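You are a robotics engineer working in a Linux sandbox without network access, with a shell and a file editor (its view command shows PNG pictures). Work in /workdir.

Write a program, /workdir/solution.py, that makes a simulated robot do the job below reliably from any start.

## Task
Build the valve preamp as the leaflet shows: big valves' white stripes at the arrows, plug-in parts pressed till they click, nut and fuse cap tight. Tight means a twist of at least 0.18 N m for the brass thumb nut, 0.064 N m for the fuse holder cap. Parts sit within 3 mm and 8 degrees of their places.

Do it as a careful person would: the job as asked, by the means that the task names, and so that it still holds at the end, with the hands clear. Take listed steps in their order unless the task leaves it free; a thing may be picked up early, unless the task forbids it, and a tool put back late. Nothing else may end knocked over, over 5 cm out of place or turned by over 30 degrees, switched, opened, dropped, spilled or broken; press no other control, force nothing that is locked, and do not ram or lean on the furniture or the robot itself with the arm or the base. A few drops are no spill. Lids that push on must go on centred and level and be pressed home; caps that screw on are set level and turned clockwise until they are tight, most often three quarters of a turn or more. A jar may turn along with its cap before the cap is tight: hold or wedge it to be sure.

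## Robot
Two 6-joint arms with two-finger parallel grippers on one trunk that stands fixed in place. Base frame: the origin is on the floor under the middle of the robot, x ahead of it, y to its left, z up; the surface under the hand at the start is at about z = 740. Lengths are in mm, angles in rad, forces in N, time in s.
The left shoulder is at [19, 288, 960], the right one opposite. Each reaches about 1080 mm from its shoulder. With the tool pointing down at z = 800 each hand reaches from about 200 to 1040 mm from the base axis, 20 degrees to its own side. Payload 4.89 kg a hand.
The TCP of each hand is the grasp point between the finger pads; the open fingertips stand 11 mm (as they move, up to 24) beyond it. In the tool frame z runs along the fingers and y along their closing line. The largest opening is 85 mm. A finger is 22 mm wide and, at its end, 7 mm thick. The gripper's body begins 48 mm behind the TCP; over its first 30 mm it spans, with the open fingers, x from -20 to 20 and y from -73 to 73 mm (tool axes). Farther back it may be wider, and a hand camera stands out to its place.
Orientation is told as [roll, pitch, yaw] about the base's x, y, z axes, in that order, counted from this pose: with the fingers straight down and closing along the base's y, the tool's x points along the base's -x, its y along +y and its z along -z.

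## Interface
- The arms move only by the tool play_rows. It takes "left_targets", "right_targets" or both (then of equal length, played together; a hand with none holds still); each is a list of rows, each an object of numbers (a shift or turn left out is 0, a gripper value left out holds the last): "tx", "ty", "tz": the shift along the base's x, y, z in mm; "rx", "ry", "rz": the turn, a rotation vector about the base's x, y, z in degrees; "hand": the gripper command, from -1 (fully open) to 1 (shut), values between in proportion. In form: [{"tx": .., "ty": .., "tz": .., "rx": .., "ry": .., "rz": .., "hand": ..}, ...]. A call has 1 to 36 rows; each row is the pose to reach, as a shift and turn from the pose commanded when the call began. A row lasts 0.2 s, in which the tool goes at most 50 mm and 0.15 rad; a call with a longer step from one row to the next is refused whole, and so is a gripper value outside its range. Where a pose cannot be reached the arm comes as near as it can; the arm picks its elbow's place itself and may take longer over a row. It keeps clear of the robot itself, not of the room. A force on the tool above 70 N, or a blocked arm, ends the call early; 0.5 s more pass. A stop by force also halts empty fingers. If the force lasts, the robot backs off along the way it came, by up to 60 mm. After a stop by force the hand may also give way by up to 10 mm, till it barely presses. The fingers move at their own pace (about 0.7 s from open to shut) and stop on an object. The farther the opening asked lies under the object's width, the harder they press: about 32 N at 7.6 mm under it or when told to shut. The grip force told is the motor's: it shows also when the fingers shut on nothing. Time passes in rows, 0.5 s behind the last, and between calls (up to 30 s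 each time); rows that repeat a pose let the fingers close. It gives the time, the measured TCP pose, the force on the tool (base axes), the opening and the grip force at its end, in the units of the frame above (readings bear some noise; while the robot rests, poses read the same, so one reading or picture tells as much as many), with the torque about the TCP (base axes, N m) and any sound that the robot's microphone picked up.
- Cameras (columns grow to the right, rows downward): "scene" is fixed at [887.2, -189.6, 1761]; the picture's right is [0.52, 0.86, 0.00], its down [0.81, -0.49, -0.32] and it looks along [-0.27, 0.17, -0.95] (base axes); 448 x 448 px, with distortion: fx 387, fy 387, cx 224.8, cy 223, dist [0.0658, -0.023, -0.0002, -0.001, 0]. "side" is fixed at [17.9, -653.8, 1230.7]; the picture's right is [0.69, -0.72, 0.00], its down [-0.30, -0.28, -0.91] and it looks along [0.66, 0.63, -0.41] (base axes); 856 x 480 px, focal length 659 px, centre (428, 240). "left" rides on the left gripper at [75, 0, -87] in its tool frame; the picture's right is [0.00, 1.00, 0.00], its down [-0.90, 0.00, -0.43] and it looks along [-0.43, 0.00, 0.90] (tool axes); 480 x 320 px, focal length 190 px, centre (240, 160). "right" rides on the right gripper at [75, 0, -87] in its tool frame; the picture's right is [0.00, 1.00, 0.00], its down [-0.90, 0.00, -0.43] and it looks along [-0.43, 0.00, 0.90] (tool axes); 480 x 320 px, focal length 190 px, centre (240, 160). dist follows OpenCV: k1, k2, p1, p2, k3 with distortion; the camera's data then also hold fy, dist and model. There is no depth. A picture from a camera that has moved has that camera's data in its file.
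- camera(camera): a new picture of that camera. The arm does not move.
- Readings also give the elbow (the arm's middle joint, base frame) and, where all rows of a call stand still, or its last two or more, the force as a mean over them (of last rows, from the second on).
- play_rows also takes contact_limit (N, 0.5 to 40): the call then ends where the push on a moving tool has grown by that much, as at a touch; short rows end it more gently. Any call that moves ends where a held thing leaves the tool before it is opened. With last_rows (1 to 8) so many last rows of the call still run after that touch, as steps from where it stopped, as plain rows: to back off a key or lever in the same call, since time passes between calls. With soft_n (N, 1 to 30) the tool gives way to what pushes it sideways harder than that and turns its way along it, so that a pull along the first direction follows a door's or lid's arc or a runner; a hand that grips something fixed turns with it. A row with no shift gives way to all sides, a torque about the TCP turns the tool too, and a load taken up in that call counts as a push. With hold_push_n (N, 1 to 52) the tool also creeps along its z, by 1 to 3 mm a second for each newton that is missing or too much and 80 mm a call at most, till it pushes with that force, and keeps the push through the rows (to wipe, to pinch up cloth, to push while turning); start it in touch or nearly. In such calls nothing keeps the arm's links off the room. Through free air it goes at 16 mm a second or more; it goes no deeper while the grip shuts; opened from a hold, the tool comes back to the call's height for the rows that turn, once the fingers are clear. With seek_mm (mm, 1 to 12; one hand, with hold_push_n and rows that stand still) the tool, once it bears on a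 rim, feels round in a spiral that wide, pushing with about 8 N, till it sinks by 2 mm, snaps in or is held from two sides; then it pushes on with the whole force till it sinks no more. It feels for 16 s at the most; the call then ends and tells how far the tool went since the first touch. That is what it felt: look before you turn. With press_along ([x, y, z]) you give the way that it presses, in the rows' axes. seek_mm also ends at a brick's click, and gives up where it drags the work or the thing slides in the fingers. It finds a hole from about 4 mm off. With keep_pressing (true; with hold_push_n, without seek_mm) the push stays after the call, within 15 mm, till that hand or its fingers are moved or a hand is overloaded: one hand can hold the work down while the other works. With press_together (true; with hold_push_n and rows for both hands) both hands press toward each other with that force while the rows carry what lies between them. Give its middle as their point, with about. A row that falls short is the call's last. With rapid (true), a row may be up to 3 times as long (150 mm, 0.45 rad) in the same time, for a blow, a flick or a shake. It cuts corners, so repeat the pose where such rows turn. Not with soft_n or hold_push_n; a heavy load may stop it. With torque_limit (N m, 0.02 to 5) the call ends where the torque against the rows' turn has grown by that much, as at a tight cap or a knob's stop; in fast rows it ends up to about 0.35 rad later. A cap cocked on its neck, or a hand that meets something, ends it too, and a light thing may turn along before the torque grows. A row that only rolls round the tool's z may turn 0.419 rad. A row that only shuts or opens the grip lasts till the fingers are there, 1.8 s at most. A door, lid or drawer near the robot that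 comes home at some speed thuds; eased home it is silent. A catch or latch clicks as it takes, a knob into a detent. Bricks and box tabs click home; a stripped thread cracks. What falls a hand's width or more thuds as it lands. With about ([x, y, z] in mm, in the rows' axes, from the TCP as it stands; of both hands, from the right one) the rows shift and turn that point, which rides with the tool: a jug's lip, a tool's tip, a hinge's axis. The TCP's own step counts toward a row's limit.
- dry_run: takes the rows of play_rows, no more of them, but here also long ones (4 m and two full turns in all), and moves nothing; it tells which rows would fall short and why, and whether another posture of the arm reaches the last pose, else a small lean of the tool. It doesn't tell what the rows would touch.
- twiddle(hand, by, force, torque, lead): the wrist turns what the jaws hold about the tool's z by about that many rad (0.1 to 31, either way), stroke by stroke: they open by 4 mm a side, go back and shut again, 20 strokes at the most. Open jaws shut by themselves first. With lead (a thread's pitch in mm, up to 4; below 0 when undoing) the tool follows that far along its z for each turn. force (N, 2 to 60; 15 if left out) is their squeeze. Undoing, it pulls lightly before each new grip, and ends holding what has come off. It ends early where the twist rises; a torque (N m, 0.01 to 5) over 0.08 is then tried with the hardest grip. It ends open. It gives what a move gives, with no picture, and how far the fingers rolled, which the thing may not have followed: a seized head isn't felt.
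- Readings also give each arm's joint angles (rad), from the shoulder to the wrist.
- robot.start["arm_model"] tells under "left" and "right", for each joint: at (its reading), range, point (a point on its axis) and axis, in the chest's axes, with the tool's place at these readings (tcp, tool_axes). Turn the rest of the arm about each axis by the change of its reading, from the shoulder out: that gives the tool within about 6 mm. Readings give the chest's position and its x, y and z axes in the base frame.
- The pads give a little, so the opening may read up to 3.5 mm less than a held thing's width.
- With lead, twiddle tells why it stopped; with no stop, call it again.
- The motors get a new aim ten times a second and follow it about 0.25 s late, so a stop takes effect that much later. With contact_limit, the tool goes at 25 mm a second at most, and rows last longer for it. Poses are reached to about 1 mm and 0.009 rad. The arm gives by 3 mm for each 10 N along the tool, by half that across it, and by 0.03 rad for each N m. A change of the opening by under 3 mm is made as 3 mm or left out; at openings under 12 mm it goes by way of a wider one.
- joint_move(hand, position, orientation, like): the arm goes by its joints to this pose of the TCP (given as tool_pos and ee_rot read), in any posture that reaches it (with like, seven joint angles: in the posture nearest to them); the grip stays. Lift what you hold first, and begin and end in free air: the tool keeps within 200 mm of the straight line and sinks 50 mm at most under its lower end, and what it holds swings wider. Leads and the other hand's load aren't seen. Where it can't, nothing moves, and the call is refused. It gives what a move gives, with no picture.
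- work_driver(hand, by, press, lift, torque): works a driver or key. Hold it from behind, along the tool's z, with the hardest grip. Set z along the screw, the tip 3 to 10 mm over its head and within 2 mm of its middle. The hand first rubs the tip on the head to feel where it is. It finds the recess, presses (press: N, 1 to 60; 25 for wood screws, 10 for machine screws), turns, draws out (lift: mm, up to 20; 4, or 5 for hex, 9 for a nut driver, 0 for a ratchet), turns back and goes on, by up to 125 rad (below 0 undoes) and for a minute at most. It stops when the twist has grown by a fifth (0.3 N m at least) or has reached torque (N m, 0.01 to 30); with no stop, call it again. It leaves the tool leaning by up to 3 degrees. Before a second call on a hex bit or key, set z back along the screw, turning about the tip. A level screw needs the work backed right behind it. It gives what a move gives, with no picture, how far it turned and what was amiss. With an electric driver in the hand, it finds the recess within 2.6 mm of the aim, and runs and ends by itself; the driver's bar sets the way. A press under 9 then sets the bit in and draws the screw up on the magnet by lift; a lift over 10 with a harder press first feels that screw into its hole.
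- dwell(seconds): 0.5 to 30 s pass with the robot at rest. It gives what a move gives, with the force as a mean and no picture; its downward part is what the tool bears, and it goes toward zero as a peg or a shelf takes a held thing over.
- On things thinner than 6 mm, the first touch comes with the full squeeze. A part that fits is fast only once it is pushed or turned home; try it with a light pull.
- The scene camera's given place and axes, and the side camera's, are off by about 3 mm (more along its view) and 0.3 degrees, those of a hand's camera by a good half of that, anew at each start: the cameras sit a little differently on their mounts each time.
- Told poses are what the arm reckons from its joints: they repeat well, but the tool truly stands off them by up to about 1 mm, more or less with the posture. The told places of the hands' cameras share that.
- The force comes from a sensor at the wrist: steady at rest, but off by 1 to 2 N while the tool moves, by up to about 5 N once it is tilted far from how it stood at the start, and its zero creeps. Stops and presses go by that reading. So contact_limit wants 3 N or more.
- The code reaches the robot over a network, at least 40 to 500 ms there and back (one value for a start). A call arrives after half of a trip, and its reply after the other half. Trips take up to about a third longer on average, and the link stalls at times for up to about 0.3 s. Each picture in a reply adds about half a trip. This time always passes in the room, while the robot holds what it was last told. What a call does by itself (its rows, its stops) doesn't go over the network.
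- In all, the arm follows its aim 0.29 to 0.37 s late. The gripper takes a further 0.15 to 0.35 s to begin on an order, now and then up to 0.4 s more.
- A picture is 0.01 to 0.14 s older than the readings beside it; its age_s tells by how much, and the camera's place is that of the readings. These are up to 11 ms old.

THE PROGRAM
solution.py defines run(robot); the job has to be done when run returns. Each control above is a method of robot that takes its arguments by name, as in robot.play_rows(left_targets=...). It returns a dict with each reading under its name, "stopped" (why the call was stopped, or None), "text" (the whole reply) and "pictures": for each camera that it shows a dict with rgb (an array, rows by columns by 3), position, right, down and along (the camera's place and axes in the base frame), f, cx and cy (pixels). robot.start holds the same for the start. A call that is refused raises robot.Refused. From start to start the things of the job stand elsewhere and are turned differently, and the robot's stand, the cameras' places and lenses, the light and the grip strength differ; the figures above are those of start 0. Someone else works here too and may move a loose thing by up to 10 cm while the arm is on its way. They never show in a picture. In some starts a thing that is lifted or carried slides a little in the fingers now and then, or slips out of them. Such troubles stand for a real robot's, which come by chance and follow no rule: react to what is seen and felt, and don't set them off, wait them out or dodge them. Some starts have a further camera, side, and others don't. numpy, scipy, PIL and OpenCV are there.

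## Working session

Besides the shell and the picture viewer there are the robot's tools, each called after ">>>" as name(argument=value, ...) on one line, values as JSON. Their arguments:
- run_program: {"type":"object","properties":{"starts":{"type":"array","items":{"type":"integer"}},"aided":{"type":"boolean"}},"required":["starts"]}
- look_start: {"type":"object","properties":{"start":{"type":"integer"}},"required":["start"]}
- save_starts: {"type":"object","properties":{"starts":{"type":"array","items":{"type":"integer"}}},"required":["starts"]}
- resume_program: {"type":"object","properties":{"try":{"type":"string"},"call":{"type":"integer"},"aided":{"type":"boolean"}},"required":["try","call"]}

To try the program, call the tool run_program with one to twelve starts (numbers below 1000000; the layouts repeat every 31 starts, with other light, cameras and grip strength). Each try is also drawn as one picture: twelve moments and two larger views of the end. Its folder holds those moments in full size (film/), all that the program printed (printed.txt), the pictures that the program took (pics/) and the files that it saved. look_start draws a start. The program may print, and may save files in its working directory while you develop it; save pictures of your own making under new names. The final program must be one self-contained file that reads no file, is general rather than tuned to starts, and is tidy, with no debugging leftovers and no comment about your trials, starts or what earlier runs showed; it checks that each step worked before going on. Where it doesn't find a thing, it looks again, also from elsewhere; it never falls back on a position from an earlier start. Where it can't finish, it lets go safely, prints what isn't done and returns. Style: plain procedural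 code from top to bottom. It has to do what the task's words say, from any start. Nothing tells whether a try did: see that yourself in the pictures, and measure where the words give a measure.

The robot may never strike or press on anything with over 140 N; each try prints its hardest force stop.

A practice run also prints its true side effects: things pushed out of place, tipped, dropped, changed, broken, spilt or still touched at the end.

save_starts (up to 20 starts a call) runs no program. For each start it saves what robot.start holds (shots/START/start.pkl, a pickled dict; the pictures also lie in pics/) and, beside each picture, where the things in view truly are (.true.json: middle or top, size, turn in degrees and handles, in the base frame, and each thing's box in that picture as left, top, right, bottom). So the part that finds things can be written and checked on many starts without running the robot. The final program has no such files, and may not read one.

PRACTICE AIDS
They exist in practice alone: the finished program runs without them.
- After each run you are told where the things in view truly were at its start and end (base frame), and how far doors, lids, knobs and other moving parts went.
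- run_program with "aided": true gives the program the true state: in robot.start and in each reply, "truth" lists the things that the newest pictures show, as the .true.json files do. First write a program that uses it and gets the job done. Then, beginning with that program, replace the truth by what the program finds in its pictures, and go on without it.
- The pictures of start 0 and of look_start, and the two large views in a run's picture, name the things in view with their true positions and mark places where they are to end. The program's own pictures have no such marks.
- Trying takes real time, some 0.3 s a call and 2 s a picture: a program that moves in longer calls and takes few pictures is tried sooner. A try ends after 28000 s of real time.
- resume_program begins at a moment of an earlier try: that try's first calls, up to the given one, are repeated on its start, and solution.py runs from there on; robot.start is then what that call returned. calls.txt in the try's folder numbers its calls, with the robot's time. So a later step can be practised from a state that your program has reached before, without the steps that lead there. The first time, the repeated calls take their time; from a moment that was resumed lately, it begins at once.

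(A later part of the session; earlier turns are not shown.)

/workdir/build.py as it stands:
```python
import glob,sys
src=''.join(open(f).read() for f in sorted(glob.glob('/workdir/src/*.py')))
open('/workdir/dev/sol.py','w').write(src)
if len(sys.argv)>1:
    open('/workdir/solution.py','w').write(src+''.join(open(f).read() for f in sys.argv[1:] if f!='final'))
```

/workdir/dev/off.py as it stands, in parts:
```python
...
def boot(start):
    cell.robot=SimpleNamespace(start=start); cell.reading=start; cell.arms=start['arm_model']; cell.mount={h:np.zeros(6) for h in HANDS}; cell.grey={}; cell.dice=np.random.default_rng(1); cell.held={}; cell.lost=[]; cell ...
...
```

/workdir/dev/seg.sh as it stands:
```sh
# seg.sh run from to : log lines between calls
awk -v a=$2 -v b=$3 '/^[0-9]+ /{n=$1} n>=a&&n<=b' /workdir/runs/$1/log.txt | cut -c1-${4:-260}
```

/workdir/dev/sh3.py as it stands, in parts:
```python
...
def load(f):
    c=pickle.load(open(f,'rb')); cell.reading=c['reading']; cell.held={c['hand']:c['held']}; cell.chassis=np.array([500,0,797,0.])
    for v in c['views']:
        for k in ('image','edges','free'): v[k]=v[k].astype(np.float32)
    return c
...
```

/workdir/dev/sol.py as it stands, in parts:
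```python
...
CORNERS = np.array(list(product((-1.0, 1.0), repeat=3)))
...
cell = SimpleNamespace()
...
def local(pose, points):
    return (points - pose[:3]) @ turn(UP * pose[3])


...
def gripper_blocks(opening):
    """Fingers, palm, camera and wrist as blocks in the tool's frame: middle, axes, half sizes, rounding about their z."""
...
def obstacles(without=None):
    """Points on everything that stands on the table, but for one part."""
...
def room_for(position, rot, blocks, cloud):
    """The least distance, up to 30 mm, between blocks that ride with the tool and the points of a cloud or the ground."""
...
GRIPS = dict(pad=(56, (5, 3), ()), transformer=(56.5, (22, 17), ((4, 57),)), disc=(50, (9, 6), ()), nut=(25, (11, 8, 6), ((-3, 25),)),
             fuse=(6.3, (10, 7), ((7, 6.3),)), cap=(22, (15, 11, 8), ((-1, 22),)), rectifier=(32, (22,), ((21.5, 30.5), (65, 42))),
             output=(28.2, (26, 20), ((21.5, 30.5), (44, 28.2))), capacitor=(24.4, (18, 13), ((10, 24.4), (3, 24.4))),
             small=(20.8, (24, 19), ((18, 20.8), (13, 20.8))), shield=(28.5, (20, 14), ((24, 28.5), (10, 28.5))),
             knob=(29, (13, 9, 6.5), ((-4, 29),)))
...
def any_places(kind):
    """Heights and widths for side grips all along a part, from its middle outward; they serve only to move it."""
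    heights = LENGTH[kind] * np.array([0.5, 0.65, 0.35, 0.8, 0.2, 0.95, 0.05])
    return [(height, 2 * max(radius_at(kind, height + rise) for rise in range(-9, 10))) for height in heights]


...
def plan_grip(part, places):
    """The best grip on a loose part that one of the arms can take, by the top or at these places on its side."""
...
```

```bash
cd /workdir/dev; cat > t32.py <<'E'
from off import *
d=[f[:-8] for f in sorted(glob.glob('/workdir/runs/0*/det.pkl')) if f.split('start')[-1].startswith(sys.argv[1]+'/')][0]
st=pickle.load(open(d+'/start.pkl','rb')); boot(st); b=pickle.load(open(d+'/bench.pkl','rb')); cell.mount=b['mount']; cell.chassis=b['chassis']; cell.mat=b['mat']
P,cell.leaflet,cell.grey,cell.table=pickle.load(open(d+'/det.pkl','rb')); cell.loose=list(P)
sol.park=lambda h:None; sol.can_reach=lambda *a:True
p=[p for p in P if p.kind=='cap'][0]; print(p.middle,p.axis,local(cell.mat,p.middle),local(cell.chassis,p.middle))
cell.loose=[q for q in P if q.kind not in('pad','disc','nut','fuse','transformer')]
for places in (GRIPS['cap'][2],any_places('cap')):
    g=plan_grip(p,places); print(g.room,g.gap,g.position,g.rot[:,2],g.width,g.cost)
    cloud=obstacles(p)
    print([round(room_for(g.position,g.rot,[b]*1,cloud),1) for b in gripper_blocks(g.width)[:2]+gripper_blocks(g.opening)])
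    print('tips',[ (np.min(((b[0]+CORNERS*b[2]@b[1].T)@g.rot.T+g.position)[:,2])).round(1) for b in gripper_blocks(g.width)[:4]])
E
python3 t32.py 96; bash seg.sh 014_start96 265 310 200 | grep -E '^#|STOP'
```

```text
[298.04  59.82 751.85] [-1.    0.02  0.1 ] [ -20.58 -182.22    2.96] [ -21.05 -217.51  -45.15]
-1.811562734410927 7 [308.73  59.62 770.24] [ 0.11 -0.   -0.99] 22 4.882805260831573
[np.float64(-1.8), np.float64(-1.8), np.float64(1.0), np.float64(0.9), np.float64(18.1), np.float64(18.0), np.float64(30.0), np.float64(30.0), np.float64(30.0), np.float64(30.0), np.float64(30.0), np.float64(30.0), np.float64(30.0), np.float64(30.0), np.float64(30.0), np.float64(30.0)]
tips [np.float64(744.9), np.float64(744.9), np.float64(762.2), np.float64(762.2)]
7 7 [299.49  59.79 767.01] [-0.1  0.  -1. ] 22.6 3.189020877789842
[np.float64(8.5), np.float64(8.3), np.float64(9.0), np.float64(8.1), np.float64(17.3), np.float64(16.5), np.float64(30.0), np.float64(30.0), np.float64(30.0), np.float64(30.0), np.float64(30.0), np.float64(30.0), np.float64(30.0), np.float64(30.0), np.float64(30.0), np.float64(30.0)]
tips [np.float64(741.8), np.float64(741.8), np.float64(759.1), np.float64(759.1)]
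# sits True
# done fuse fuse est [474.4 158.7 813. ] tilt 0.0 true [474.0, 160.0, 813.0] tilt 0 yaw 165.0 err [ 0.4 -1.3 -0. ]
#### install cap fuse call 267 t 367.7
# loose 11 missed []
# grip cap left room 1.7 gap 7 lean 12 score 2.13 ev 0.35 est [298.2  59.7 750.8] tilt 90.3 true [299.0, 61.0, 751.0] tilt 88 yaw -95.0 err [-0.8 -1.3 -0.2]
# close_on  left cap intool [12.2 -0.  19.2] [ 56.1  -0.  -11.6] foot -46.1 est [298.2  60.4 750.8] tilt 90.3 true [299.0, 61.0, 751.0] tilt 89 yaw -92.0 err [-0.8 -0.6 -0.2] errtool [ 0.9 -0.6  0. ]
# take  left cap intool [12.2 -0.  19.2] [ 56.1  -0.  -11.6] foot 12.0 est [298.6  60.3 808.9] tilt 90.4 true [299.0, 61.0, 809.0] tilt 89 yaw -92.0 err [-0.4 -0.7 -0.1] errtool [ 0.4 -0.7  0. ]
# refit found 0.63
# way round 0.35 -> 1.12 flipped False
# show  left cap intool [11.2 -0.  19. ] [ 55.7  -0.1 -13.5] foot 151.9 est [477.9  33.7 956.7] tilt 49.5 true [477.0, 35.0, 957.0] tilt 50 yaw -55.0 err [ 0.9 -1.3 -0.3] errtool [ 1.2 -0.1  1.1]
#! TROUBLE in close_on the cap was not gripped
#### install cap fuse call 303 t 420.6
```

```bash
cd /workdir; python3 build.py dev/hook.py dev/wrap.py; python3 -c "import ast;ast.parse(open('solution.py').read())"
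```

```text
(no output)
```

>>> run_program(starts=[151,152,153,154,125,126,130,137,96,133,147,143], aided=true)

```text
start 151: the program ran to its end; ended at 1250 s after 785 calls; force stops 0; side effects: none; picture: runs/016_start151/film.png
truly, at the start (base frame, mm): preamp chassis middle [521.0, 44.0, 800.0], turned -88.0 degrees; rubber transformer pad middle [589.0, 266.0, 763.0], turned -88.0 degrees; ring transformer middle [417.0, 402.0, 764.0], turned -44.0 degrees; steel clamp disc middle [586.0, 366.0, 764.0], turned -88.0 degrees; cartridge fuse middle [378.0, 130.0, 765.0], turned -88.0 degrees; brass thumb nut middle [482.0, 246.0, 755.0], turned 150.0 degrees; rectifier valve middle [656.0, -292.0, 766.0], turned -115.0 degrees; output valve middle [552.0, -177.0, 764.0], turned 31.0 degrees; output valve middle [560.0, -319.0, 764.0], turned -150.0 degrees; small input valve middle [488.0, -188.0, 777.0], turned 85.0 degrees; valve shield middle [372.0, -116.0, 780.0], turned -82.0 degrees; small input valve middle [486.0, -301.0, 777.0], turned -129.0 degrees; valve shield middle [434.0, -357.0, 780.0], turned 26.0 degrees; filter capacitor middle [336.0, 352.0, 771.0], turned 90.0 degrees; filter capacitor middle [371.0, 309.0, 771.0], turned -85.0 degrees; fuse holder cap middle [391.0, 87.0, 761.0], turned 27.0 degrees
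truly, at the end (base frame, mm): preamp chassis middle [521.0, 44.0, 800.0], turned -88.0 degrees; rubber transformer pad middle [561.0, 144.0, 799.0], turned -131.0 degrees; ring transformer middle [562.0, 144.0, 816.0], turned -102.0 degrees; steel clamp disc middle [561.0, 145.0, 834.0], turned -130.0 degrees; cartridge fuse middle [477.0, 162.0, 813.0], turned -117.0 degrees; brass thumb nut middle [561.0, 145.0, 843.0], turned 44.0 degrees; rectifier valve middle [565.0, 65.0, 850.0], turned -88.0 degrees; output valve middle [567.0, 0.0, 843.0], turned -88.0 degrees; output valve middle [569.0, -63.0, 843.0], turned -87.0 degrees; small input valve middle [488.0, -34.0, 827.0], turned 132.0 degrees; valve shield middle [487.0, 15.0, 828.0], turned -27.0 degrees; small input valve middle [487.0, 15.0, 827.0], turned -54.0 degrees; valve shield middle [488.0, -34.0, 828.0], turned 133.0 degrees; filter capacitor middle [485.0, 64.0, 819.0], turned 107.0 degrees; filter capacitor middle [484.0, 111.0, 819.0], turned -158.0 degrees; fuse holder cap middle [478.0, 163.0, 821.0], turned 12.0 degrees
the preamp is built

start 152: the program ran to its end; ended at 1500 s after 775 calls; force stops 0; side effects: none; picture: runs/016_start152/film.png
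truly, at the start (base frame, mm): preamp chassis middle [465.0, 90.0, 800.0], turned -90.0 degrees; rubber transformer pad middle [540.0, 310.0, 763.0], turned -90.0 degrees; ring transformer middle [444.0, 490.0, 764.0], turned -136.0 degrees; steel clamp disc middle [540.0, 410.0, 764.0], turned -90.0 degrees; cartridge fuse middle [325.0, 180.0, 765.0], turned -90.0 degrees; brass thumb nut middle [372.0, 470.0, 755.0], turned -170.0 degrees; rectifier valve middle [706.0, -226.0, 760.0], turned 145.0 degrees; output valve middle [573.0, -99.0, 764.0], turned 5.0 degrees; output valve middle [545.0, -345.0, 785.0], turned 60.0 degrees; small input valve middle [468.0, -134.0, 777.0], turned 138.0 degrees; valve shield middle [394.0, -167.0, 780.0], turned -179.0 degrees; small input valve middle [499.0, -187.0, 777.0], turned 82.0 degrees; valve shield middle [475.0, -238.0, 780.0], turned -103.0 degrees; filter capacitor middle [230.0, 36.0, 752.0], turned -88.0 degrees; filter capacitor middle [364.0, 313.0, 771.0], turned -149.0 degrees; fuse holder cap middle [325.0, 100.0, 761.0], turned -90.0 degrees
truly, at the end (base frame, mm): preamp chassis middle [464.0, 90.0, 800.0], turned -90.0 degrees; rubber transformer pad middle [507.0, 190.0, 799.0], turned -134.0 degrees; ring transformer middle [507.0, 190.0, 816.0], turned 164.0 degrees; steel clamp disc middle [507.0, 190.0, 834.0], turned -134.0 degrees; cartridge fuse middle [424.0, 210.0, 813.0], turned -135.0 degrees; brass thumb nut middle [507.0, 190.0, 843.0], turned 102.0 degrees; rectifier valve middle [509.0, 110.0, 850.0], turned -90.0 degrees; output valve middle [510.0, -18.0, 843.0], turned -89.0 degrees; output valve middle [510.0, 45.0, 843.0], turned -90.0 degrees; small input valve middle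 [430.0, 13.0, 827.0], turned -157.0 degrees; valve shield middle [429.0, 62.0, 828.0], turned -100.0 degrees; small input valve middle [429.0, 62.0, 827.0], turned 143.0 degrees; valve shield middle [430.0, 13.0, 828.0], turned -29.0 degrees; filter capacitor middle [429.0, 111.0, 819.0], turned -42.0 degrees; filter capacitor middle [429.0, 158.0, 819.0], turned -149.0 degrees; fuse holder cap middle [424.0, 210.0, 821.0], turned -114.0 degrees
the preamp is built

start 153: the program ran to its end; ended at 1429 s after 842 calls; force stops 0; side effects: none; picture: runs/016_start153/film.png
truly, at the start (base frame, mm): preamp chassis middle [565.0, -10.0, 800.0], turned -90.0 degrees; rubber transformer pad middle [640.0, 210.0, 763.0], turned -90.0 degrees; ring transformer middle [375.0, 181.0, 764.0], turned 9.0 degrees; steel clamp disc middle [640.0, 310.0, 764.0], turned -90.0 degrees; cartridge fuse middle [425.0, 80.0, 765.0], turned -90.0 degrees; brass thumb nut middle [441.0, 247.0, 755.0], turned 121.0 degrees; rectifier valve middle [590.0, -341.0, 768.0], turned -21.0 degrees; output valve middle [736.0, -175.0, 755.0], turned -127.0 degrees; output valve middle [693.0, -395.0, 763.0], turned -126.0 degrees; small input valve middle [523.0, -201.0, 777.0], turned -106.0 degrees; valve shield middle [377.0, -281.0, 780.0], turned -17.0 degrees; small input valve middle [565.0, -275.0, 777.0], turned -88.0 degrees; valve shield middle [610.0, -268.0, 780.0], turned 104.0 degrees; filter capacitor middle [683.0, 371.0, 771.0], turned -114.0 degrees; filter capacitor middle [376.0, 19.0, 771.0], turned -51.0 degrees; fuse holder cap middle [425.0, 0.0, 761.0], turned -90.0 degrees
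truly, at the end (base frame, mm): preamp chassis middle [565.0, -9.0, 800.0], turned -90.0 degrees; rubber transformer pad middle [609.0, 90.0, 799.0], turned -120.0 degrees; ring transformer middle [609.0, 90.0, 816.0], turned -31.0 degrees; steel clamp disc middle [609.0, 90.0, 834.0], turned -133.0 degrees; cartridge fuse middle [526.0, 111.0, 813.0], turned -117.0 degrees; brass thumb nut middle [608.0, 91.0, 843.0], turned 49.0 degrees; rectifier valve middle [610.0, 11.0, 850.0], turned -90.0 degrees; output valve middle [610.0, -117.0, 843.0], turned -90.0 degrees; output valve middle [610.0, -54.0, 843.0], turned -89.0 degrees; small input valve middle [530.0, -37.0, 827.0], turned -47.0 degrees; valve shield middle [530.0, -86.0, 828.0], turned 59.0 degrees; small input valve middle [530.0, -86.0, 827.0], turned -24.0 degrees; valve shield middle [530.0, -37.0, 828.0], turned 179.0 degrees; filter capacitor middle [530.0, 12.0, 819.0], turned 171.0 degrees; filter capacitor middle [530.0, 59.0, 819.0], turned -88.0 degrees; fuse holder cap middle [525.0, 111.0, 821.0], turned -111.0 degrees
a move through free air was stopped
the transformer slipped out of the fingers
the nut was not gripped
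the nut has moved
the preamp is built

start 154: the program ran to its end; ended at 1459 s after 804 calls; force stops 0; side effects: none; picture: runs/016_start154/film.png
truly, at the start (base frame, mm): preamp chassis middle [520.0, 40.0, 800.0], turned -89.0 degrees; rubber transformer pad middle [592.0, 261.0, 763.0], turned -89.0 degrees; ring transformer middle [338.0, 368.0, 764.0], turned 88.0 degrees; steel clamp disc middle [590.0, 361.0, 764.0], turned -89.0 degrees; cartridge fuse middle [378.0, 128.0, 765.0], turned -89.0 degrees; brass thumb nut middle [439.0, 390.0, 755.0], turned -93.0 degrees; rectifier valve middle [612.0, -213.0, 768.0], turned -91.0 degrees; output valve middle [701.0, -164.0, 755.0], turned -19.0 degrees; output valve middle [541.0, -375.0, 764.0], turned -66.0 degrees; small input valve middle [466.0, -162.0, 777.0], turned 131.0 degrees; valve shield middle [376.0, -107.0, 780.0], turned -169.0 degrees; small input valve middle [505.0, -307.0, 777.0], turned -20.0 degrees; valve shield middle [421.0, -281.0, 780.0], turned 10.0 degrees; filter capacitor middle [645.0, 167.0, 771.0], turned -169.0 degrees; filter capacitor middle [466.0, 346.0, 771.0], turned -64.0 degrees; fuse holder cap middle [371.0, 37.0, 761.0], turned 152.0 degrees
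truly, at the end (base frame, mm): preamp chassis middle [520.0, 40.0, 800.0], turned -89.0 degrees; rubber transformer pad middle [562.0, 141.0, 799.0], turned -134.0 degrees; ring transformer middle [562.0, 140.0, 816.0], turned 76.0 degrees; steel clamp disc middle [562.0, 140.0, 834.0], turned -132.0 degrees; cartridge fuse middle [478.0, 159.0, 813.0], turned -118.0 degrees; brass thumb nut middle [561.0, 140.0, 843.0], turned 126.0 degrees; rectifier valve middle [565.0, 60.0, 850.0], turned -88.0 degrees; output valve middle [567.0, -68.0, 843.0], turned -88.0 degrees; output valve middle [566.0, -5.0, 843.0], turned -90.0 degrees; small input valve middle [485.0, 11.0, 827.0], turned -168.0 degrees; valve shield middle [486.0, -38.0, 828.0], turned -102.0 degrees; small input valve middle [486.0, -38.0, 827.0], turned 42.0 degrees; valve shield middle [485.0, 11.0, 828.0], turned 87.0 degrees; filter capacitor middle [485.0, 60.0, 819.0], turned 117.0 degrees; filter capacitor middle [484.0, 107.0, 819.0], turned -124.0 degrees; fuse holder cap middle [478.0, 159.0, 821.0], turned 148.0 degrees
the preamp is built

start 125: the program ran to its end; ended at 1439 s after 913 calls; force stops 0; side effects: none; picture: runs/016_start125/film.png
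truly, at the start (base frame, mm): preamp chassis middle [465.0, -60.0, 800.0], turned -90.0 degrees; rubber transformer pad middle [540.0, 160.0, 763.0], turned -90.0 degrees; ring transformer middle [256.0, 241.0, 762.0], turned -60.0 degrees; steel clamp disc middle [540.0, 260.0, 764.0], turned -90.0 degrees; cartridge fuse middle [325.0, 30.0, 765.0], turned -90.0 degrees; brass thumb nut middle [475.0, 322.0, 755.0], turned 98.0 degrees; rectifier valve middle [529.0, -352.0, 779.0], turned -150.0 degrees; output valve middle [569.0, -278.0, 764.0], turned -5.0 degrees; output valve middle [576.0, -485.0, 763.0], turned -168.0 degrees; small input valve middle [496.0, -279.0, 777.0], turned -167.0 degrees; valve shield middle [370.0, -247.0, 780.0], turned 135.0 degrees; small input valve middle [394.0, -333.0, 777.0], turned -40.0 degrees; valve shield middle [286.0, -197.0, 780.0], turned -127.0 degrees; filter capacitor middle [635.0, 271.0, 752.0], turned 88.0 degrees; filter capacitor middle [340.0, 196.0, 771.0], turned -105.0 degrees; fuse holder cap middle [266.0, -39.0, 761.0], turned 21.0 degrees
truly, at the end (base frame, mm): preamp chassis middle [465.0, -60.0, 800.0], turned -90.0 degrees; rubber transformer pad middle [508.0, 40.0, 799.0], turned -137.0 degrees; ring transformer middle [509.0, 40.0, 816.0], turned 120.0 degrees; steel clamp disc middle [509.0, 40.0, 834.0], turned -149.0 degrees; cartridge fuse middle [426.0, 60.0, 813.0], turned -120.0 degrees; brass thumb nut middle [508.0, 40.0, 843.0], turned 11.0 degrees; rectifier valve middle [510.0, -40.0, 850.0], turned -90.0 degrees; output valve middle [510.0, -168.0, 843.0], turned -90.0 degrees; output valve middle [510.0, -105.0, 843.0], turned -90.0 degrees; small input valve middle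 [430.0, -137.0, 827.0], turned -121.0 degrees; valve shield middle [430.0, -88.0, 828.0], turned -151.0 degrees; small input valve middle [430.0, -88.0, 827.0], turned 52.0 degrees; valve shield middle [430.0, -137.0, 828.0], turned -164.0 degrees; filter capacitor middle [430.0, -39.0, 819.0], turned 139.0 degrees; filter capacitor middle [430.0, 8.0, 819.0], turned -164.0 degrees; fuse holder cap middle [425.0, 60.0, 821.0], turned 92.0 degrees
the transformer slipped out of the fingers
the output did not go home
the preamp is built

start 126: the program ran to its end; ended at 485 s after 266 calls; force stops 0; side effects: none; picture: runs/016_start126/film.png
truly, at the start (base frame, mm): preamp chassis middle [681.0, -40.0, 800.0], turned -135.0 degrees; rubber transformer pad middle [889.0, 63.0, 763.0], turned -135.0 degrees; ring transformer middle [887.0, 162.0, 764.0], turned 48.0 degrees; steel clamp disc middle [960.0, 134.0, 764.0], turned -135.0 degrees; cartridge fuse middle [645.0, 123.0, 765.0], turned -135.0 degrees; brass thumb nut middle [886.0, 260.0, 755.0], turned -167.0 degrees; rectifier valve middle [476.0, -272.0, 768.0], turned 149.0 degrees; output valve middle [541.0, -172.0, 764.0], turned -154.0 degrees; output valve middle [437.0, -371.0, 764.0], turned -146.0 degrees; small input valve middle [515.0, -178.0, 779.0], turned -135.0 degrees; valve shield middle [504.0, -336.0, 780.0], turned 140.0 degrees; small input valve middle [444.0, -173.0, 759.0], turned 21.0 degrees; valve shield middle [453.0, -31.0, 780.0], turned -177.0 degrees; filter capacitor middle [1006.0, 180.0, 771.0], turned 141.0 degrees; filter capacitor middle [772.0, 191.0, 771.0], turned 120.0 degrees; fuse holder cap middle [552.0, 66.0, 761.0],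 turned -126.0 degrees
truly, at the end (base frame, mm): preamp chassis middle [681.0, -40.0, 800.0], turned -135.0 degrees; rubber transformer pad middle [783.0, 1.0, 799.0], turned -149.0 degrees; ring transformer middle [782.0, 1.0, 816.0], turned 18.0 degrees; steel clamp disc middle [782.0, 1.0, 834.0], turned -161.0 degrees; cartridge fuse middle [645.0, 123.0, 765.0], turned -135.0 degrees; brass thumb nut middle [731.0, 46.0, 809.0], turned 166.0 degrees; rectifier valve middle [476.0, -272.0, 768.0], turned 149.0 degrees; output valve middle [541.0, -172.0, 764.0], turned -154.0 degrees; output valve middle [368.0, -198.0, 764.0], turned -151.0 degrees; small input valve middle [515.0, -178.0, 779.0], turned -135.0 degrees; valve shield middle [504.0, -336.0, 780.0], turned 140.0 degrees; small input valve middle [444.0, -173.0, 759.0], turned 21.0 degrees; valve shield middle [453.0, -31.0, 780.0], turned -177.0 degrees; filter capacitor middle [1006.0, 180.0, 771.0], turned 141.0 degrees; filter capacitor middle [772.0, 191.0, 771.0], turned 120.0 degrees; fuse holder cap middle [552.0, 66.0, 761.0], turned -126.0 degrees
the nut did not come tight
the nut did not come tight
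the nut did not come tight
the nut did not come tight
the nut did not come tight
the nut did not come tight
the nut did not come tight
the nut did not come tight
not done: nut at bolt, fuse at fuse, cap at fuse, rectifier at rect, output at out1, output at out2, capacitor at filter1, capacitor at filter2, small at input1, small at input2, knob at gain, shield at input1, shield at input2

start 130: the program ran to its end; ended at 1430 s after 911 calls; force stops 0; side effects: none; picture: runs/016_start130/film.png
truly, at the start (base frame, mm): preamp chassis middle [461.0, 6.0, 800.0], turned -90.0 degrees; rubber transformer pad middle [538.0, 226.0, 763.0], turned -90.0 degrees; ring transformer middle [290.0, 316.0, 764.0], turned 162.0 degrees; steel clamp disc middle [538.0, 326.0, 764.0], turned -90.0 degrees; cartridge fuse middle [322.0, 97.0, 765.0], turned -90.0 degrees; brass thumb nut middle [377.0, 300.0, 755.0], turned -94.0 degrees; rectifier valve middle [614.0, -278.0, 762.0], turned -122.0 degrees; output valve middle [479.0, -216.0, 764.0], turned 19.0 degrees; output valve middle [582.0, -354.0, 764.0], turned 58.0 degrees; small input valve middle [392.0, -214.0, 777.0], turned -21.0 degrees; valve shield middle [549.0, -411.0, 780.0], turned -103.0 degrees; small input valve middle [435.0, -249.0, 777.0], turned -113.0 degrees; valve shield middle [457.0, -401.0, 780.0], turned -121.0 degrees; filter capacitor middle [265.0, 245.0, 771.0], turned -102.0 degrees; filter capacitor middle [335.0, 55.0, 771.0], turned -30.0 degrees; fuse holder cap middle [281.0, 50.0, 761.0], turned -73.0 degrees
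truly, at the end (base frame, mm): preamp chassis middle [461.0, 6.0, 800.0], turned -90.0 degrees; rubber transformer pad middle [505.0, 106.0, 799.0], turned -135.0 degrees; ring transformer middle [505.0, 106.0, 816.0], turned 180.0 degrees; steel clamp disc middle [504.0, 106.0, 834.0], turned -135.0 degrees; cartridge fuse middle [422.0, 127.0, 813.0], turned -118.0 degrees; brass thumb nut middle [505.0, 106.0, 843.0], turned 152.0 degrees; rectifier valve middle [506.0, 26.0, 850.0], turned -91.0 degrees; output valve middle [506.0, -39.0, 843.0], turned -90.0 degrees; output valve middle [505.0, -102.0, 843.0], turned -91.0 degrees; small input valve middle [426.0, -21.0, 827.0], turned 55.0 degrees; valve shield middle [425.0, -70.0, 828.0], turned -30.0 degrees; small input valve middle [425.0, -70.0, 827.0], turned -52.0 degrees; valve shield middle [426.0, -21.0, 828.0], turned -45.0 degrees; filter capacitor middle [426.0, 28.0, 819.0], turned -148.0 degrees; filter capacitor middle [426.0, 75.0, 819.0], turned -75.0 degrees; fuse holder cap middle [422.0, 127.0, 821.0], turned -101.0 degrees
the transformer may have moved
the transformer has moved
the transformer slipped out of the fingers
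the transformer has moved
the preamp is built

start 137: the program ran to its end; ended at 1532 s after 808 calls; force stops 0; side effects: none; picture: runs/016_start137/film.png
truly, at the start (base frame, mm): preamp chassis middle [491.0, 56.0, 800.0], turned 97.0 degrees; rubber transformer pad middle [540.0, 260.0, 763.0], turned -90.0 degrees; ring transformer middle [497.0, 450.0, 764.0], turned 158.0 degrees; steel clamp disc middle [540.0, 360.0, 764.0], turned -90.0 degrees; cartridge fuse middle [325.0, 130.0, 765.0], turned -90.0 degrees; brass thumb nut middle [384.0, 392.0, 755.0], turned 43.0 degrees; rectifier valve middle [663.0, -261.0, 759.0], turned -26.0 degrees; output valve middle [605.0, -173.0, 785.0], turned -35.0 degrees; output valve middle [655.0, -336.0, 755.0], turned -143.0 degrees; small input valve middle [525.0, -211.0, 777.0], turned -1.0 degrees; valve shield middle [385.0, -360.0, 780.0], turned -167.0 degrees; small input valve middle [476.0, -236.0, 777.0], turned -120.0 degrees; valve shield middle [304.0, -150.0, 780.0], turned -72.0 degrees; filter capacitor middle [469.0, 276.0, 771.0], turned -34.0 degrees; filter capacitor middle [385.0, 440.0, 771.0], turned 173.0 degrees; fuse holder cap middle [328.0, 82.0, 761.0], turned 167.0 degrees
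truly, at the end (base frame, mm): preamp chassis middle [491.0, 56.0, 800.0], turned 97.0 degrees; rubber transformer pad middle [461.0, -48.0, 799.0], turned -173.0 degrees; ring transformer middle [460.0, -49.0, 816.0], turned 75.0 degrees; steel clamp disc middle [460.0, -49.0, 834.0], turned -158.0 degrees; cartridge fuse middle [546.0, -58.0, 813.0], turned -139.0 degrees; brass thumb nut middle [461.0, -48.0, 843.0], turned 23.0 degrees; rectifier valve middle [449.0, 31.0, 850.0], turned 97.0 degrees; output valve middle [433.0, 158.0, 843.0], turned 97.0 degrees; output valve middle [441.0, 95.0, 843.0], turned 97.0 degrees; small input valve middle [523.0, 88.0, 827.0], turned 66.0 degrees; valve shield middle [517.0, 137.0, 828.0], turned -71.0 degrees; small input valve middle [517.0, 137.0, 827.0], turned -38.0 degrees; valve shield middle [523.0, 88.0, 828.0], turned -35.0 degrees; filter capacitor middle [534.0, -7.0, 819.0], turned -80.0 degrees; filter capacitor middle [528.0, 39.0, 819.0], turned -121.0 degrees; fuse holder cap middle [545.0, -58.0, 821.0], turned 148.0 degrees
the nut may have moved
the nut has moved
the preamp is built

start 96: the program ran to its end; ended at 1275 s after 823 calls; force stops 0; side effects: none; picture: runs/016_start96/film.png
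truly, at the start (base frame, mm): preamp chassis middle [515.0, 40.0, 800.0], turned -90.0 degrees; rubber transformer pad middle [590.0, 260.0, 763.0], turned -90.0 degrees; ring transformer middle [310.0, 290.0, 763.0], turned -44.0 degrees; steel clamp disc middle [590.0, 360.0, 764.0], turned -90.0 degrees; brass thumb nut middle [481.0, 283.0, 755.0], turned -75.0 degrees; rectifier valve middle [505.0, -329.0, 768.0], turned 86.0 degrees; output valve middle [630.0, -186.0, 764.0], turned -153.0 degrees; output valve middle [653.0, -351.0, 785.0], turned 174.0 degrees; small input valve middle [518.0, -189.0, 777.0], turned 79.0 degrees; valve shield middle [683.0, -279.0, 755.0], turned 97.0 degrees; small input valve middle [456.0, -291.0, 777.0], turned -33.0 degrees; valve shield middle [411.0, -362.0, 780.0], turned -13.0 degrees; filter capacitor middle [366.0, 388.0, 771.0], turned -67.0 degrees; filter capacitor middle [369.0, 162.0, 771.0], turned -6.0 degrees; fuse holder cap middle [299.0, 61.0, 751.0], turned -95.0 degrees; large gain knob middle [639.0, 107.0, 758.0], turned -145.0 degrees
truly, at the end (base frame, mm): preamp chassis middle [515.0, 40.0, 800.0], turned -90.0 degrees; rubber transformer pad middle [558.0, 141.0, 799.0], turned -135.0 degrees; ring transformer middle [558.0, 141.0, 816.0], turned -164.0 degrees; steel clamp disc middle [557.0, 140.0, 834.0], turned -134.0 degrees; brass thumb nut middle [557.0, 140.0, 843.0], turned -146.0 degrees; rectifier valve middle [560.0, 60.0, 850.0], turned -90.0 degrees; output valve middle [560.0, -68.0, 843.0], turned -90.0 degrees; output valve middle [560.0, -5.0, 843.0], turned -89.0 degrees; small input valve middle [480.0, -37.0, 827.0], turned 124.0 degrees; valve shield middle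 [480.0, -37.0, 828.0], turned -60.0 degrees; small input valve middle [480.0, 12.0, 827.0], turned 42.0 degrees; valve shield middle [480.0, 12.0, 828.0], turned 77.0 degrees; filter capacitor middle [479.0, 108.0, 819.0], turned -67.0 degrees; filter capacitor middle [480.0, 61.0, 819.0], turned -95.0 degrees; fuse holder cap middle [474.0, 160.0, 821.0], turned -102.0 degrees; large gain knob middle [475.0, -84.0, 810.0], turned 95.0 degrees
the preamp is built

start 133: the program ran to its end; ended at 1264 s after 763 calls; force stops 0; side effects: none; picture: runs/016_start133/film.png
truly, at the start (base frame, mm): preamp chassis middle [515.0, -60.0, 800.0], turned -90.0 degrees; rubber transformer pad middle [590.0, 160.0, 763.0], turned -90.0 degrees; ring transformer middle [324.0, 160.0, 764.0], turned 40.0 degrees; steel clamp disc middle [590.0, 260.0, 764.0], turned -90.0 degrees; cartridge fuse middle [375.0, 30.0, 765.0], turned -90.0 degrees; brass thumb nut middle [437.0, 316.0, 755.0], turned 0.0 degrees; rectifier valve middle [585.0, -350.0, 802.0], turned -50.0 degrees; output valve middle [748.0, -332.0, 755.0], turned -12.0 degrees; output valve middle [646.0, -417.0, 763.0], turned -110.0 degrees; small input valve middle [505.0, -252.0, 777.0], turned 119.0 degrees; valve shield middle [318.0, -254.0, 780.0], turned 4.0 degrees; small input valve middle [512.0, -369.0, 777.0], turned -76.0 degrees; valve shield middle [334.0, -75.0, 780.0], turned 173.0 degrees; filter capacitor middle [516.0, 285.0, 771.0], turned 71.0 degrees; filter capacitor middle [644.0, 129.0, 771.0], turned 101.0 degrees; fuse holder cap middle [346.0, -30.0, 761.0], turned 136.0 degrees
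truly, at the end (base frame, mm): preamp chassis middle [515.0, -60.0, 800.0], turned -90.0 degrees; rubber transformer pad middle [559.0, 40.0, 799.0], turned -134.0 degrees; ring transformer middle [559.0, 40.0, 816.0], turned -18.0 degrees; steel clamp disc middle [559.0, 40.0, 834.0], turned -150.0 degrees; cartridge fuse middle [475.0, 60.0, 813.0], turned -130.0 degrees; brass thumb nut middle [558.0, 40.0, 843.0], turned -75.0 degrees; rectifier valve middle [560.0, -40.0, 850.0], turned -90.0 degrees; output valve middle [560.0, -105.0, 843.0], turned -88.0 degrees; output valve middle [560.0, -168.0, 843.0], turned -90.0 degrees; small input valve middle [480.0, -137.0, 827.0], turned 164.0 degrees; valve shield middle [480.0, -137.0, 828.0], turned -11.0 degrees; small input valve middle [480.0, -88.0, 827.0], turned -1.0 degrees; valve shield middle [480.0, -88.0, 828.0], turned -164.0 degrees; filter capacitor middle [480.0, 8.0, 819.0], turned 11.0 degrees; filter capacitor middle [480.0, -39.0, 819.0], turned 42.0 degrees; fuse holder cap middle [475.0, 60.0, 821.0], turned 114.0 degrees
the preamp is built

start 147: the program ran to its end; ended at 1461 s after 766 calls; force stops 0; side effects: none; picture: runs/016_start147/film.png
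truly, at the start (base frame, mm): preamp chassis middle [521.0, 96.0, 800.0], turned -91.0 degrees; rubber transformer pad middle [601.0, 314.0, 763.0], turned -91.0 degrees; ring transformer middle [519.0, 339.0, 764.0], turned 33.0 degrees; steel clamp disc middle [604.0, 414.0, 764.0], turned -91.0 degrees; cartridge fuse middle [383.0, 190.0, 765.0], turned -91.0 degrees; brass thumb nut middle [462.0, 501.0, 755.0], turned -78.0 degrees; rectifier valve middle [583.0, -195.0, 802.0], turned -51.0 degrees; output valve middle [650.0, -120.0, 785.0], turned 108.0 degrees; output valve middle [617.0, -311.0, 764.0], turned -58.0 degrees; small input valve middle [473.0, -105.0, 777.0], turned 113.0 degrees; valve shield middle [400.0, -90.0, 780.0], turned -4.0 degrees; small input valve middle [456.0, -173.0, 777.0], turned -82.0 degrees; valve shield middle [367.0, -205.0, 780.0], turned 51.0 degrees; filter capacitor middle [437.0, 391.0, 771.0], turned -112.0 degrees; filter capacitor middle [390.0, 425.0, 771.0], turned -69.0 degrees; fuse holder cap middle [334.0, 102.0, 761.0], turned -162.0 degrees
truly, at the end (base frame, mm): preamp chassis middle [521.0, 97.0, 800.0], turned -91.0 degrees; rubber transformer pad middle [567.0, 196.0, 799.0], turned -138.0 degrees; ring transformer middle [567.0, 195.0, 816.0], turned -13.0 degrees; steel clamp disc middle [566.0, 195.0, 834.0], turned -137.0 degrees; cartridge fuse middle [484.0, 218.0, 813.0], turned -138.0 degrees; brass thumb nut middle [566.0, 195.0, 843.0], turned 160.0 degrees; rectifier valve middle [566.0, 115.0, 850.0], turned -91.0 degrees; output valve middle [563.0, -13.0, 843.0], turned -91.0 degrees; output valve middle [565.0, 50.0, 843.0], turned -91.0 degrees; small input valve middle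 [484.0, 20.0, 827.0], turned 158.0 degrees; valve shield middle [484.0, 20.0, 828.0], turned 74.0 degrees; small input valve middle [485.0, 69.0, 827.0], turned -24.0 degrees; valve shield middle [485.0, 69.0, 828.0], turned 121.0 degrees; filter capacitor middle [488.0, 165.0, 819.0], turned -163.0 degrees; filter capacitor middle [486.0, 118.0, 819.0], turned 176.0 degrees; fuse holder cap middle [484.0, 217.0, 821.0], turned -162.0 degrees
the preamp is built

start 143: the program ran to its end; ended at 1414 s after 819 calls; force stops 0; side effects: none; picture: runs/016_start143/film.png
truly, at the start (base frame, mm): preamp chassis middle [616.0, 6.0, 800.0], turned 91.0 degrees; rubber transformer pad middle [640.0, 210.0, 763.0], turned -90.0 degrees; ring transformer middle [411.0, 373.0, 764.0], turned 117.0 degrees; steel clamp disc middle [640.0, 310.0, 764.0], turned -90.0 degrees; cartridge fuse middle [425.0, 80.0, 765.0], turned -90.0 degrees; brass thumb nut middle [502.0, 323.0, 755.0], turned -26.0 degrees; rectifier valve middle [635.0, -300.0, 802.0], turned -50.0 degrees; output valve middle [547.0, -167.0, 764.0], turned 103.0 degrees; output valve middle [575.0, -382.0, 764.0], turned -166.0 degrees; small input valve middle [465.0, -219.0, 777.0], turned 104.0 degrees; valve shield middle [396.0, -217.0, 780.0], turned -25.0 degrees; small input valve middle [485.0, -356.0, 759.0], turned -26.0 degrees; valve shield middle [430.0, -255.0, 764.0], turned -21.0 degrees; filter capacitor middle [451.0, 170.0, 771.0], turned 79.0 degrees; filter capacitor middle [371.0, 52.0, 771.0], turned 18.0 degrees; fuse holder cap middle [400.0, -28.0, 761.0], turned 136.0 degrees
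truly, at the end (base frame, mm): preamp chassis middle [616.0, 6.0, 800.0], turned 91.0 degrees; rubber transformer pad middle [575.0, -94.0, 799.0], turned -164.0 degrees; ring transformer middle [574.0, -94.0, 816.0], turned 43.0 degrees; steel clamp disc middle [574.0, -95.0, 834.0], turned -149.0 degrees; cartridge fuse middle [657.0, -113.0, 813.0], turned -134.0 degrees; brass thumb nut middle [574.0, -94.0, 843.0], turned -131.0 degrees; rectifier valve middle [571.0, -14.0, 850.0], turned 90.0 degrees; output valve middle [570.0, 114.0, 843.0], turned 90.0 degrees; output valve middle [571.0, 51.0, 843.0], turned 90.0 degrees; small input valve middle [650.0, 83.0, 827.0], turned 135.0 degrees; valve shield middle [651.0, 34.0, 828.0], turned 51.0 degrees; small input valve middle [651.0, 34.0, 827.0], turned -179.0 degrees; valve shield middle [650.0, 83.0, 828.0], turned 58.0 degrees; filter capacitor middle [652.0, -62.0, 819.0], turned 34.0 degrees; filter capacitor middle [651.0, -15.0, 819.0], turned -57.0 degrees; fuse holder cap middle [657.0, -113.0, 821.0], turned 149.0 degrees
the preamp is built
```

```bash
cd /workdir; python3 dev/rep.py 016
```

```text
125 L1 ['#### end t 1438.5'] stripe -3.4/0 -2.8/0 1.6/0 minfound chassis 0.5 refit 0.36
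     bolt:trans@163 STOP stopped in row 6 (right hand): the held thing left the tool 
     bolt:trans@164 bring_to_site the transformer slipped out of the fingers
     rect:recti@440 sits False
     out1:outpu@506 leave_or_lift the output did not go home
     filter2:capac@682 way round 0.
126 L2 ['#### end t 484.4'] stripe  minfound chassis 0.7 refit 0.41
     @93 put_down est
     bolt:nut@196 install the nut did not come tight
130 L6 ['#### end t 1430.5'] stripe -2.6/0 0.3/0 -0.9/0 minfound chassis 0.53 refit 0.38
     bolt:trans@108 take the transformer may have moved
     bolt:trans@116 install the transformer has moved
     bolt:trans@130 STOP stopped in row 5 (left hand): the held thing left the tool 
     bolt:trans@131 show the transformer slipped out of the fingers
     bolt:trans@145 install the transformer has moved
     rect:recti@484 sits False
133 L9 ['#### end t 1264.0'] stripe -0.1/0 -1.3/1 -2.4/0 minfound chassis 0.62 refit 0.38
     rect:recti@340 sits False
     input2:small@648 sits False
137 L13 ['#### end t 1531.8'] stripe -1.0/0 1.3/0 -8.4/0 minfound chassis 0.62 refit 0.25
     bolt:nut@156 take the nut may have moved
     bolt:nut@164 install the nut has moved
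143 L19 ['#### end t 1413.9'] stripe -0.8/0 2.3/0 -4.0/0 minfound chassis 0.65 refit 0.34
     out2:outpu@437 put_down est
     input2:shiel@784 way round 0.
147 L23 ['#### end t 1460.9'] stripe -2.4/0 1.3/0 0.2/0 minfound chassis 0.48 refit 0.37
     @92 put_down est
     rect:recti@354 sits False
     input2:small@652 sits False
151 L27 ['#### end t 1249.8'] stripe 1.8/0 -4.0/0 2.2/0 minfound chassis 0.51 refit 0.31
     rect:recti@365 sits False
     out1:outpu@447 sits False
152 L28 ['#### end t 1500.0'] stripe 0.7/0 0.1/0 -1.4/0 minfound chassis 0.64 refit 0.38
153 L29 ['#### end t 1428.7'] stripe -2.1/0 -4.0/0 0.7/0 minfound chassis 0.57 refit 0.33
     bolt:trans@111 STOP stopped in row 2 (left hand): the held thing left the tool 
     bolt:trans@111 bring_to_site a move through free air was stopped
     bolt:nut@188 close_on the nut was not gripped
     bolt:nut@196 install the nut has moved
154 L30 ['#### end t 1458.8'] stripe -0.3/1 2.9/0 0.2/1 minfound chassis 0.63 refit 0.36
     @93 put_down est
96 L3 ['#### end t 1275.2'] stripe 0.3/0 -0.2/0 -3.7/0 minfound chassis 0.65 refit 0.41
     fuse:cap@276 put_down est
     rect:recti@400 sits False
```

```bash
cd /workdir; grep -n "#### install" runs/016_start126/log.txt | head -6; n=$(grep "#### install nut" runs/016_start126/log.txt | head -1 | awk '{print $6}'); bash dev/seg.sh 016_start126 $n $((n+42)) 230 | grep -v -E 'camera|dry_run|look_from' | tail -75
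```

```text
163:#### install pad bolt call 93 t 163.4
213:#### install transformer bolt call 116 t 204.0
263:#### install disc bolt call 139 t 242.5
327:#### install nut bolt call 167 t 308.5
393:#### install nut bolt call 198 t 359.2
413:#### install nut bolt call 207 t 376.4
      l [860.6, 363.4, 899.6] [0.0, 0.0, 0.787] F [-0.2, -0.8, -0.4] T [0.09, -0.05, -0.02] w 85.1 0.1
      l [860.0, 362.9, 850.1] [0.0, 0.0, 0.787] F [0.0, 0.1, -0.2] T [-0.02, 0.01, -0.01] w 85.1 0.1
      l [939.0, 226.6, 850.2] [0.0, 0.0, 0.787] F [-0.6, -0.4, -0.5] T [0.01, -0.08, -0.02] w 85.1 0.1
      l [871.2, 247.2, 850.2] [-0.002, 0.0, 0.796] F [0.1, -0.5, -0.1] T [0.05, 0.02, -0.02] w 85.1 0.0
# loose 13 missed []
# grip nut left room 7.0 gap 7 lean 0 score 3.07 ev 0.00 est [885.9 260.5 755.5] tilt 0.0 true [886.0, 260.0, 755.0] tilt 0 yaw -167.0 err [-0.1  0.5  0.5]
177  take/travel/move  t 325.0 real 631  
      l [885.9, 260.0, 806.5] [0.004, 0.0, 0.258] F [-0.3, 0.1, 0.0] T [-0.04, -0.03, -0.02] w 39.6 0.1
179  close_on/feel_towards/shift_by {'contact_limit': 6} t 327.7 real 634  
      l [886.0, 260.2, 775.3] [0.004, 0.0, 0.258] F [0.2, -0.1, 0.3] T [-0.03, 0.05, 0.0] w 39.6 0.1
180  g/close_on/set_grip  t 329.2 real 637  
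      l [886.0, 260.2, 775.2] [0.004, 0.0, 0.258] F [-0.2, 0.0, 0.7] T [-0.03, 0.0, -0.02] w 25.9 38.9
# close_on  left nut intool [ 0.1  0.  19.7] [ -0.    0.  -57.3] foot -48.0 est [885.9 260.3 755.5] tilt 0.2 true [886.0, 260.0, 756.0] tilt 0 yaw -167.0 err [-0.1  0.3 -0.5] errtool [0.  0.3 0.5]
181  g/take/shift_by  t 331.3 real 641  
      l [885.9, 260.3, 835.0] [0.004, 0.002, 0.258] F [-0.1, -0.3, -0.8] T [0.01, -0.03, -0.04] w 25.9 39.0
# take  left nut intool [ 0.1  0.  19.7] [ -0.    0.  -57.3] foot 11.8 est [885.8 260.4 815.3] tilt 0.3 true [886.0, 260.0, 815.0] tilt 0 yaw -167.0 err [-0.2  0.4  0.3] errtool [ 0.1  0.4 -0.3]
182  bring_to_site/travel/move  t 334.0 real 645  
      l [782.6, 0.9, 907.7] [-0.005, 0.0, -0.26] F [-0.1, 0.0, -0.5] T [-0.03, -0.01, -0.01] w 25.9 37.9
# chassis 0.85 [681.5 -38.9 797. ] -134.76
# refit found 0.58
184  bring_to_site/align/move  t 335.9 real 649  
      l [780.4, 1.8, 891.3] [0.005, 0.005, -0.26] F [-0.2, -0.1, -0.3] T [-0.02, -0.04, -0.01] w 25.9 39.1
# bring_to_site  left nut intool [-2.   0.7 23.8] [  0.5   0.2 -57.3] foot 64.0 est [782.4   2.1 867.5] tilt 0.3 true [780.0, 2.0, 871.0] tilt 0 yaw 163.0 err [ 2.4  0.1 -3.5] errtool [-2.3  0.7  3.5]
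185  lower/feel_towards/shift_by {'contact_limit': 4} t 337.7 real 652 STOP stopped in row 1 (left hand): the force on the tool changed by as much as was asked 
      l [780.2, 1.9, 877.4] [0.005, 0.005, -0.26] F [0.2, -0.4, 1.1] T [0.0, -0.01, -0.02] w 25.9 38.9
186  lower/feel_towards/shift_by {'contact_limit': 4} t 339.1 real 655 STOP stopped in row 1 (left hand): the force on the tool changed by as much as was asked 
      l [780.2, 2.0, 877.4] [0.005, 0.005, -0.26] F [-0.1, -0.3, 1.3] T [0.0, -0.02, -0.02] w 25.9 38.9
# lower False left nut intool [-2.   0.7 23.8] [  0.5   0.2 -57.3] foot 50.1 est [782.2   2.3 853.6] tilt 0.3 true [780.0, 2.0, 857.0] tilt 0 yaw 163.0 err [ 2.2  0.3 -3.4] errtool [-2.1  0.8  3.4]
187  leave_or_lift/let_go/set_grip  t 340.6 real 659  
      l [780.2, 2.0, 877.4] [0.005, 0.005, -0.26] F [-0.2, -0.1, 0.2] T [-0.02, -0.04, -0.02] w 37.6 0.1
188  leave_or_lift/let_go/shift_by  t 341.7 real 660  
      l [780.1, 1.9, 891.5] [0.005, 0.005, -0.26] F [0.0, 0.2, -0.5] T [-0.06, 0.01, -0.05] w 37.6 0.0
189  take_upright/travel/move  t 344.6 real 663  
      l [782.8, 1.6, 909.2] [0.003, 0.0, 2.34] F [-0.4, -0.1, -0.5] T [0.0, -0.06, -0.03] w 37.6 0.1
# chassis 0.74 [681.7 -39.2 797. ] -134.84
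191  take_upright/align/move  t 346.7 real 665  
      l [782.9, 1.5, 883.6] [0.003, 0.0, 2.338] F [-0.1, -0.2, 0.1] T [-0.02, -0.04, -0.01] w 37.6 0.1
192  take_upright/align/move  t 348.0 real 666  
      l [782.9, 1.4, 883.8] [-0.005, -0.002, 2.339] F [-0.2, -0.4, 0.0] T [0.04, -0.04, 0.0] w 37.6 0.1
193  take_upright/feel_towards/shift_by {'contact_limit': 5} t 349.7 real 668  
      l [782.3, 1.7, 865.0] [-0.005, -0.002, 2.339] F [-0.3, -0.2, 0.1] T [0.02, -0.02, -0.01] w 37.6 0.1
194  tighten/tighten_nut/set_grip  t 351.4 real 671  
      l [781.7, 1.3, 864.7] [-0.004, -0.002, 2.33] F [-1.8, -1.9, 0.3] T [-0.01, 0.08, -0.01] w 5.6 38.2
195  install/tighten/set_grip  t 352.9 real 674  
      l [782.0, 1.7, 864.7] [-0.003, -0.002, 2.338] F [-0.3, -0.4, 0.4] T [0.04, -0.04, -0.02] w 38.9 0.0
196  install/tighten/shift_by  t 354.4 real 675  
      l [782.2, 1.6, 914.6] [-0.003, -0.002, 2.338] F [-0.1, 0.0, -0.5] T [-0.05, -0.02, -0.02] w 38.9 0.1
#! TROUBLE in install the nut did not come tight
197  draw_back/park/move  t 355.9 real 676  
      l [782.2, 1.3, 1000.4] [-0.003, -0.002, 2.338] F [-0.1, -0.3, 0.2] T [0.02, 0.0, -0.02] w 38.9 0.0
198  draw_back/park/move  t 359.2 real 680  
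      l [429.7, 520.1, 1079.5] [0.0, -0.001, -0.005] F [0.2, -0.6, -0.1] T [0.06, 0.03, -0.02] w 38.9 0.2
#### install nut bolt call 198 t 359.2
199  take_upright/travel/move  t 362.8 real 683  
      l [782.5, 1.0, 909.4] [-0.004, 0.001, 2.339] F [-0.2, 0.0, 0.2] T [-0.06, -0.04, -0.02] w 36.0 0.0
# chassis 0.74 [682.  -39.4 797. ] -134.95
201  take_upright/align/move  t 364.8 real 686  
      l [783.4, 1.2, 884.2] [-0.004, 0.001, 2.339] F [-0.1, -0.4, 0.1] T [0.03, -0.02, 0.0] w 36.0 0.1
202  take_upright/feel_towards/shift_by {'contact_limit': 5} t 366.6 real 687  
      l [783.4, 1.3, 864.4] [-0.004, 0.001, 2.339] F [-0.4, -0.2, 0.5] T [-0.01, -0.06, -0.02] w 36.0 0.1
203  tighten/tighten_nut/set_grip  t 368.3 real 690  
      l [782.4, 0.7, 864.4] [0.005, 0.003, 2.339] F [-2.0, -1.9, 0.5] T [-0.06, 0.0, -0.01] w 5.6 38.0
204  install/tighten/set_grip  t 370.1 real 694  
      l [783.2, 1.4, 864.3] [0.0, 0.003, 2.339] F [-0.3, -0.7, 0.0] T [0.06, -0.06, 0.0] w 38.9 0.1
205  install/tighten/shift_by  t 371.6 real 696  
      l [782.9, 1.5, 913.6] [0.002, 0.002, 2.339] F [-0.1, -0.6, -0.2] T [0.05, -0.01, -0.01] w 38.9 0.1
#! TROUBLE in install the nut did not come tight
206  draw_back/park/move  t 373.1 real 697  
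      l [782.6, 1.6, 1001.0] [0.0, 0.003, 2.339] F [-0.3, -0.3, -0.2] T [0.03, -0.05, -0.03] w 38.9 0.1
207  draw_back/park/move  t 376.4 real 700  
      l [429.9, 519.8, 1079.2] [0.002, -0.002, -0.002] F [0.3, -0.1, -0.1] T [-0.02, 0.03, -0.01] w 38.9 0.1
#### install nut bolt call 207 t 376.4
208  take_upright/travel/move  t 379.9 real 703  
      l [783.0, 1.2, 909.2] [-0.005, 0.002, 2.332] F [-0.1, -0.2, 0.0] T [-0.01, -0.02, -0.01] w 36.0 0.0
# chassis 0.75 [682.1 -39.3 797. ] -134.99
```

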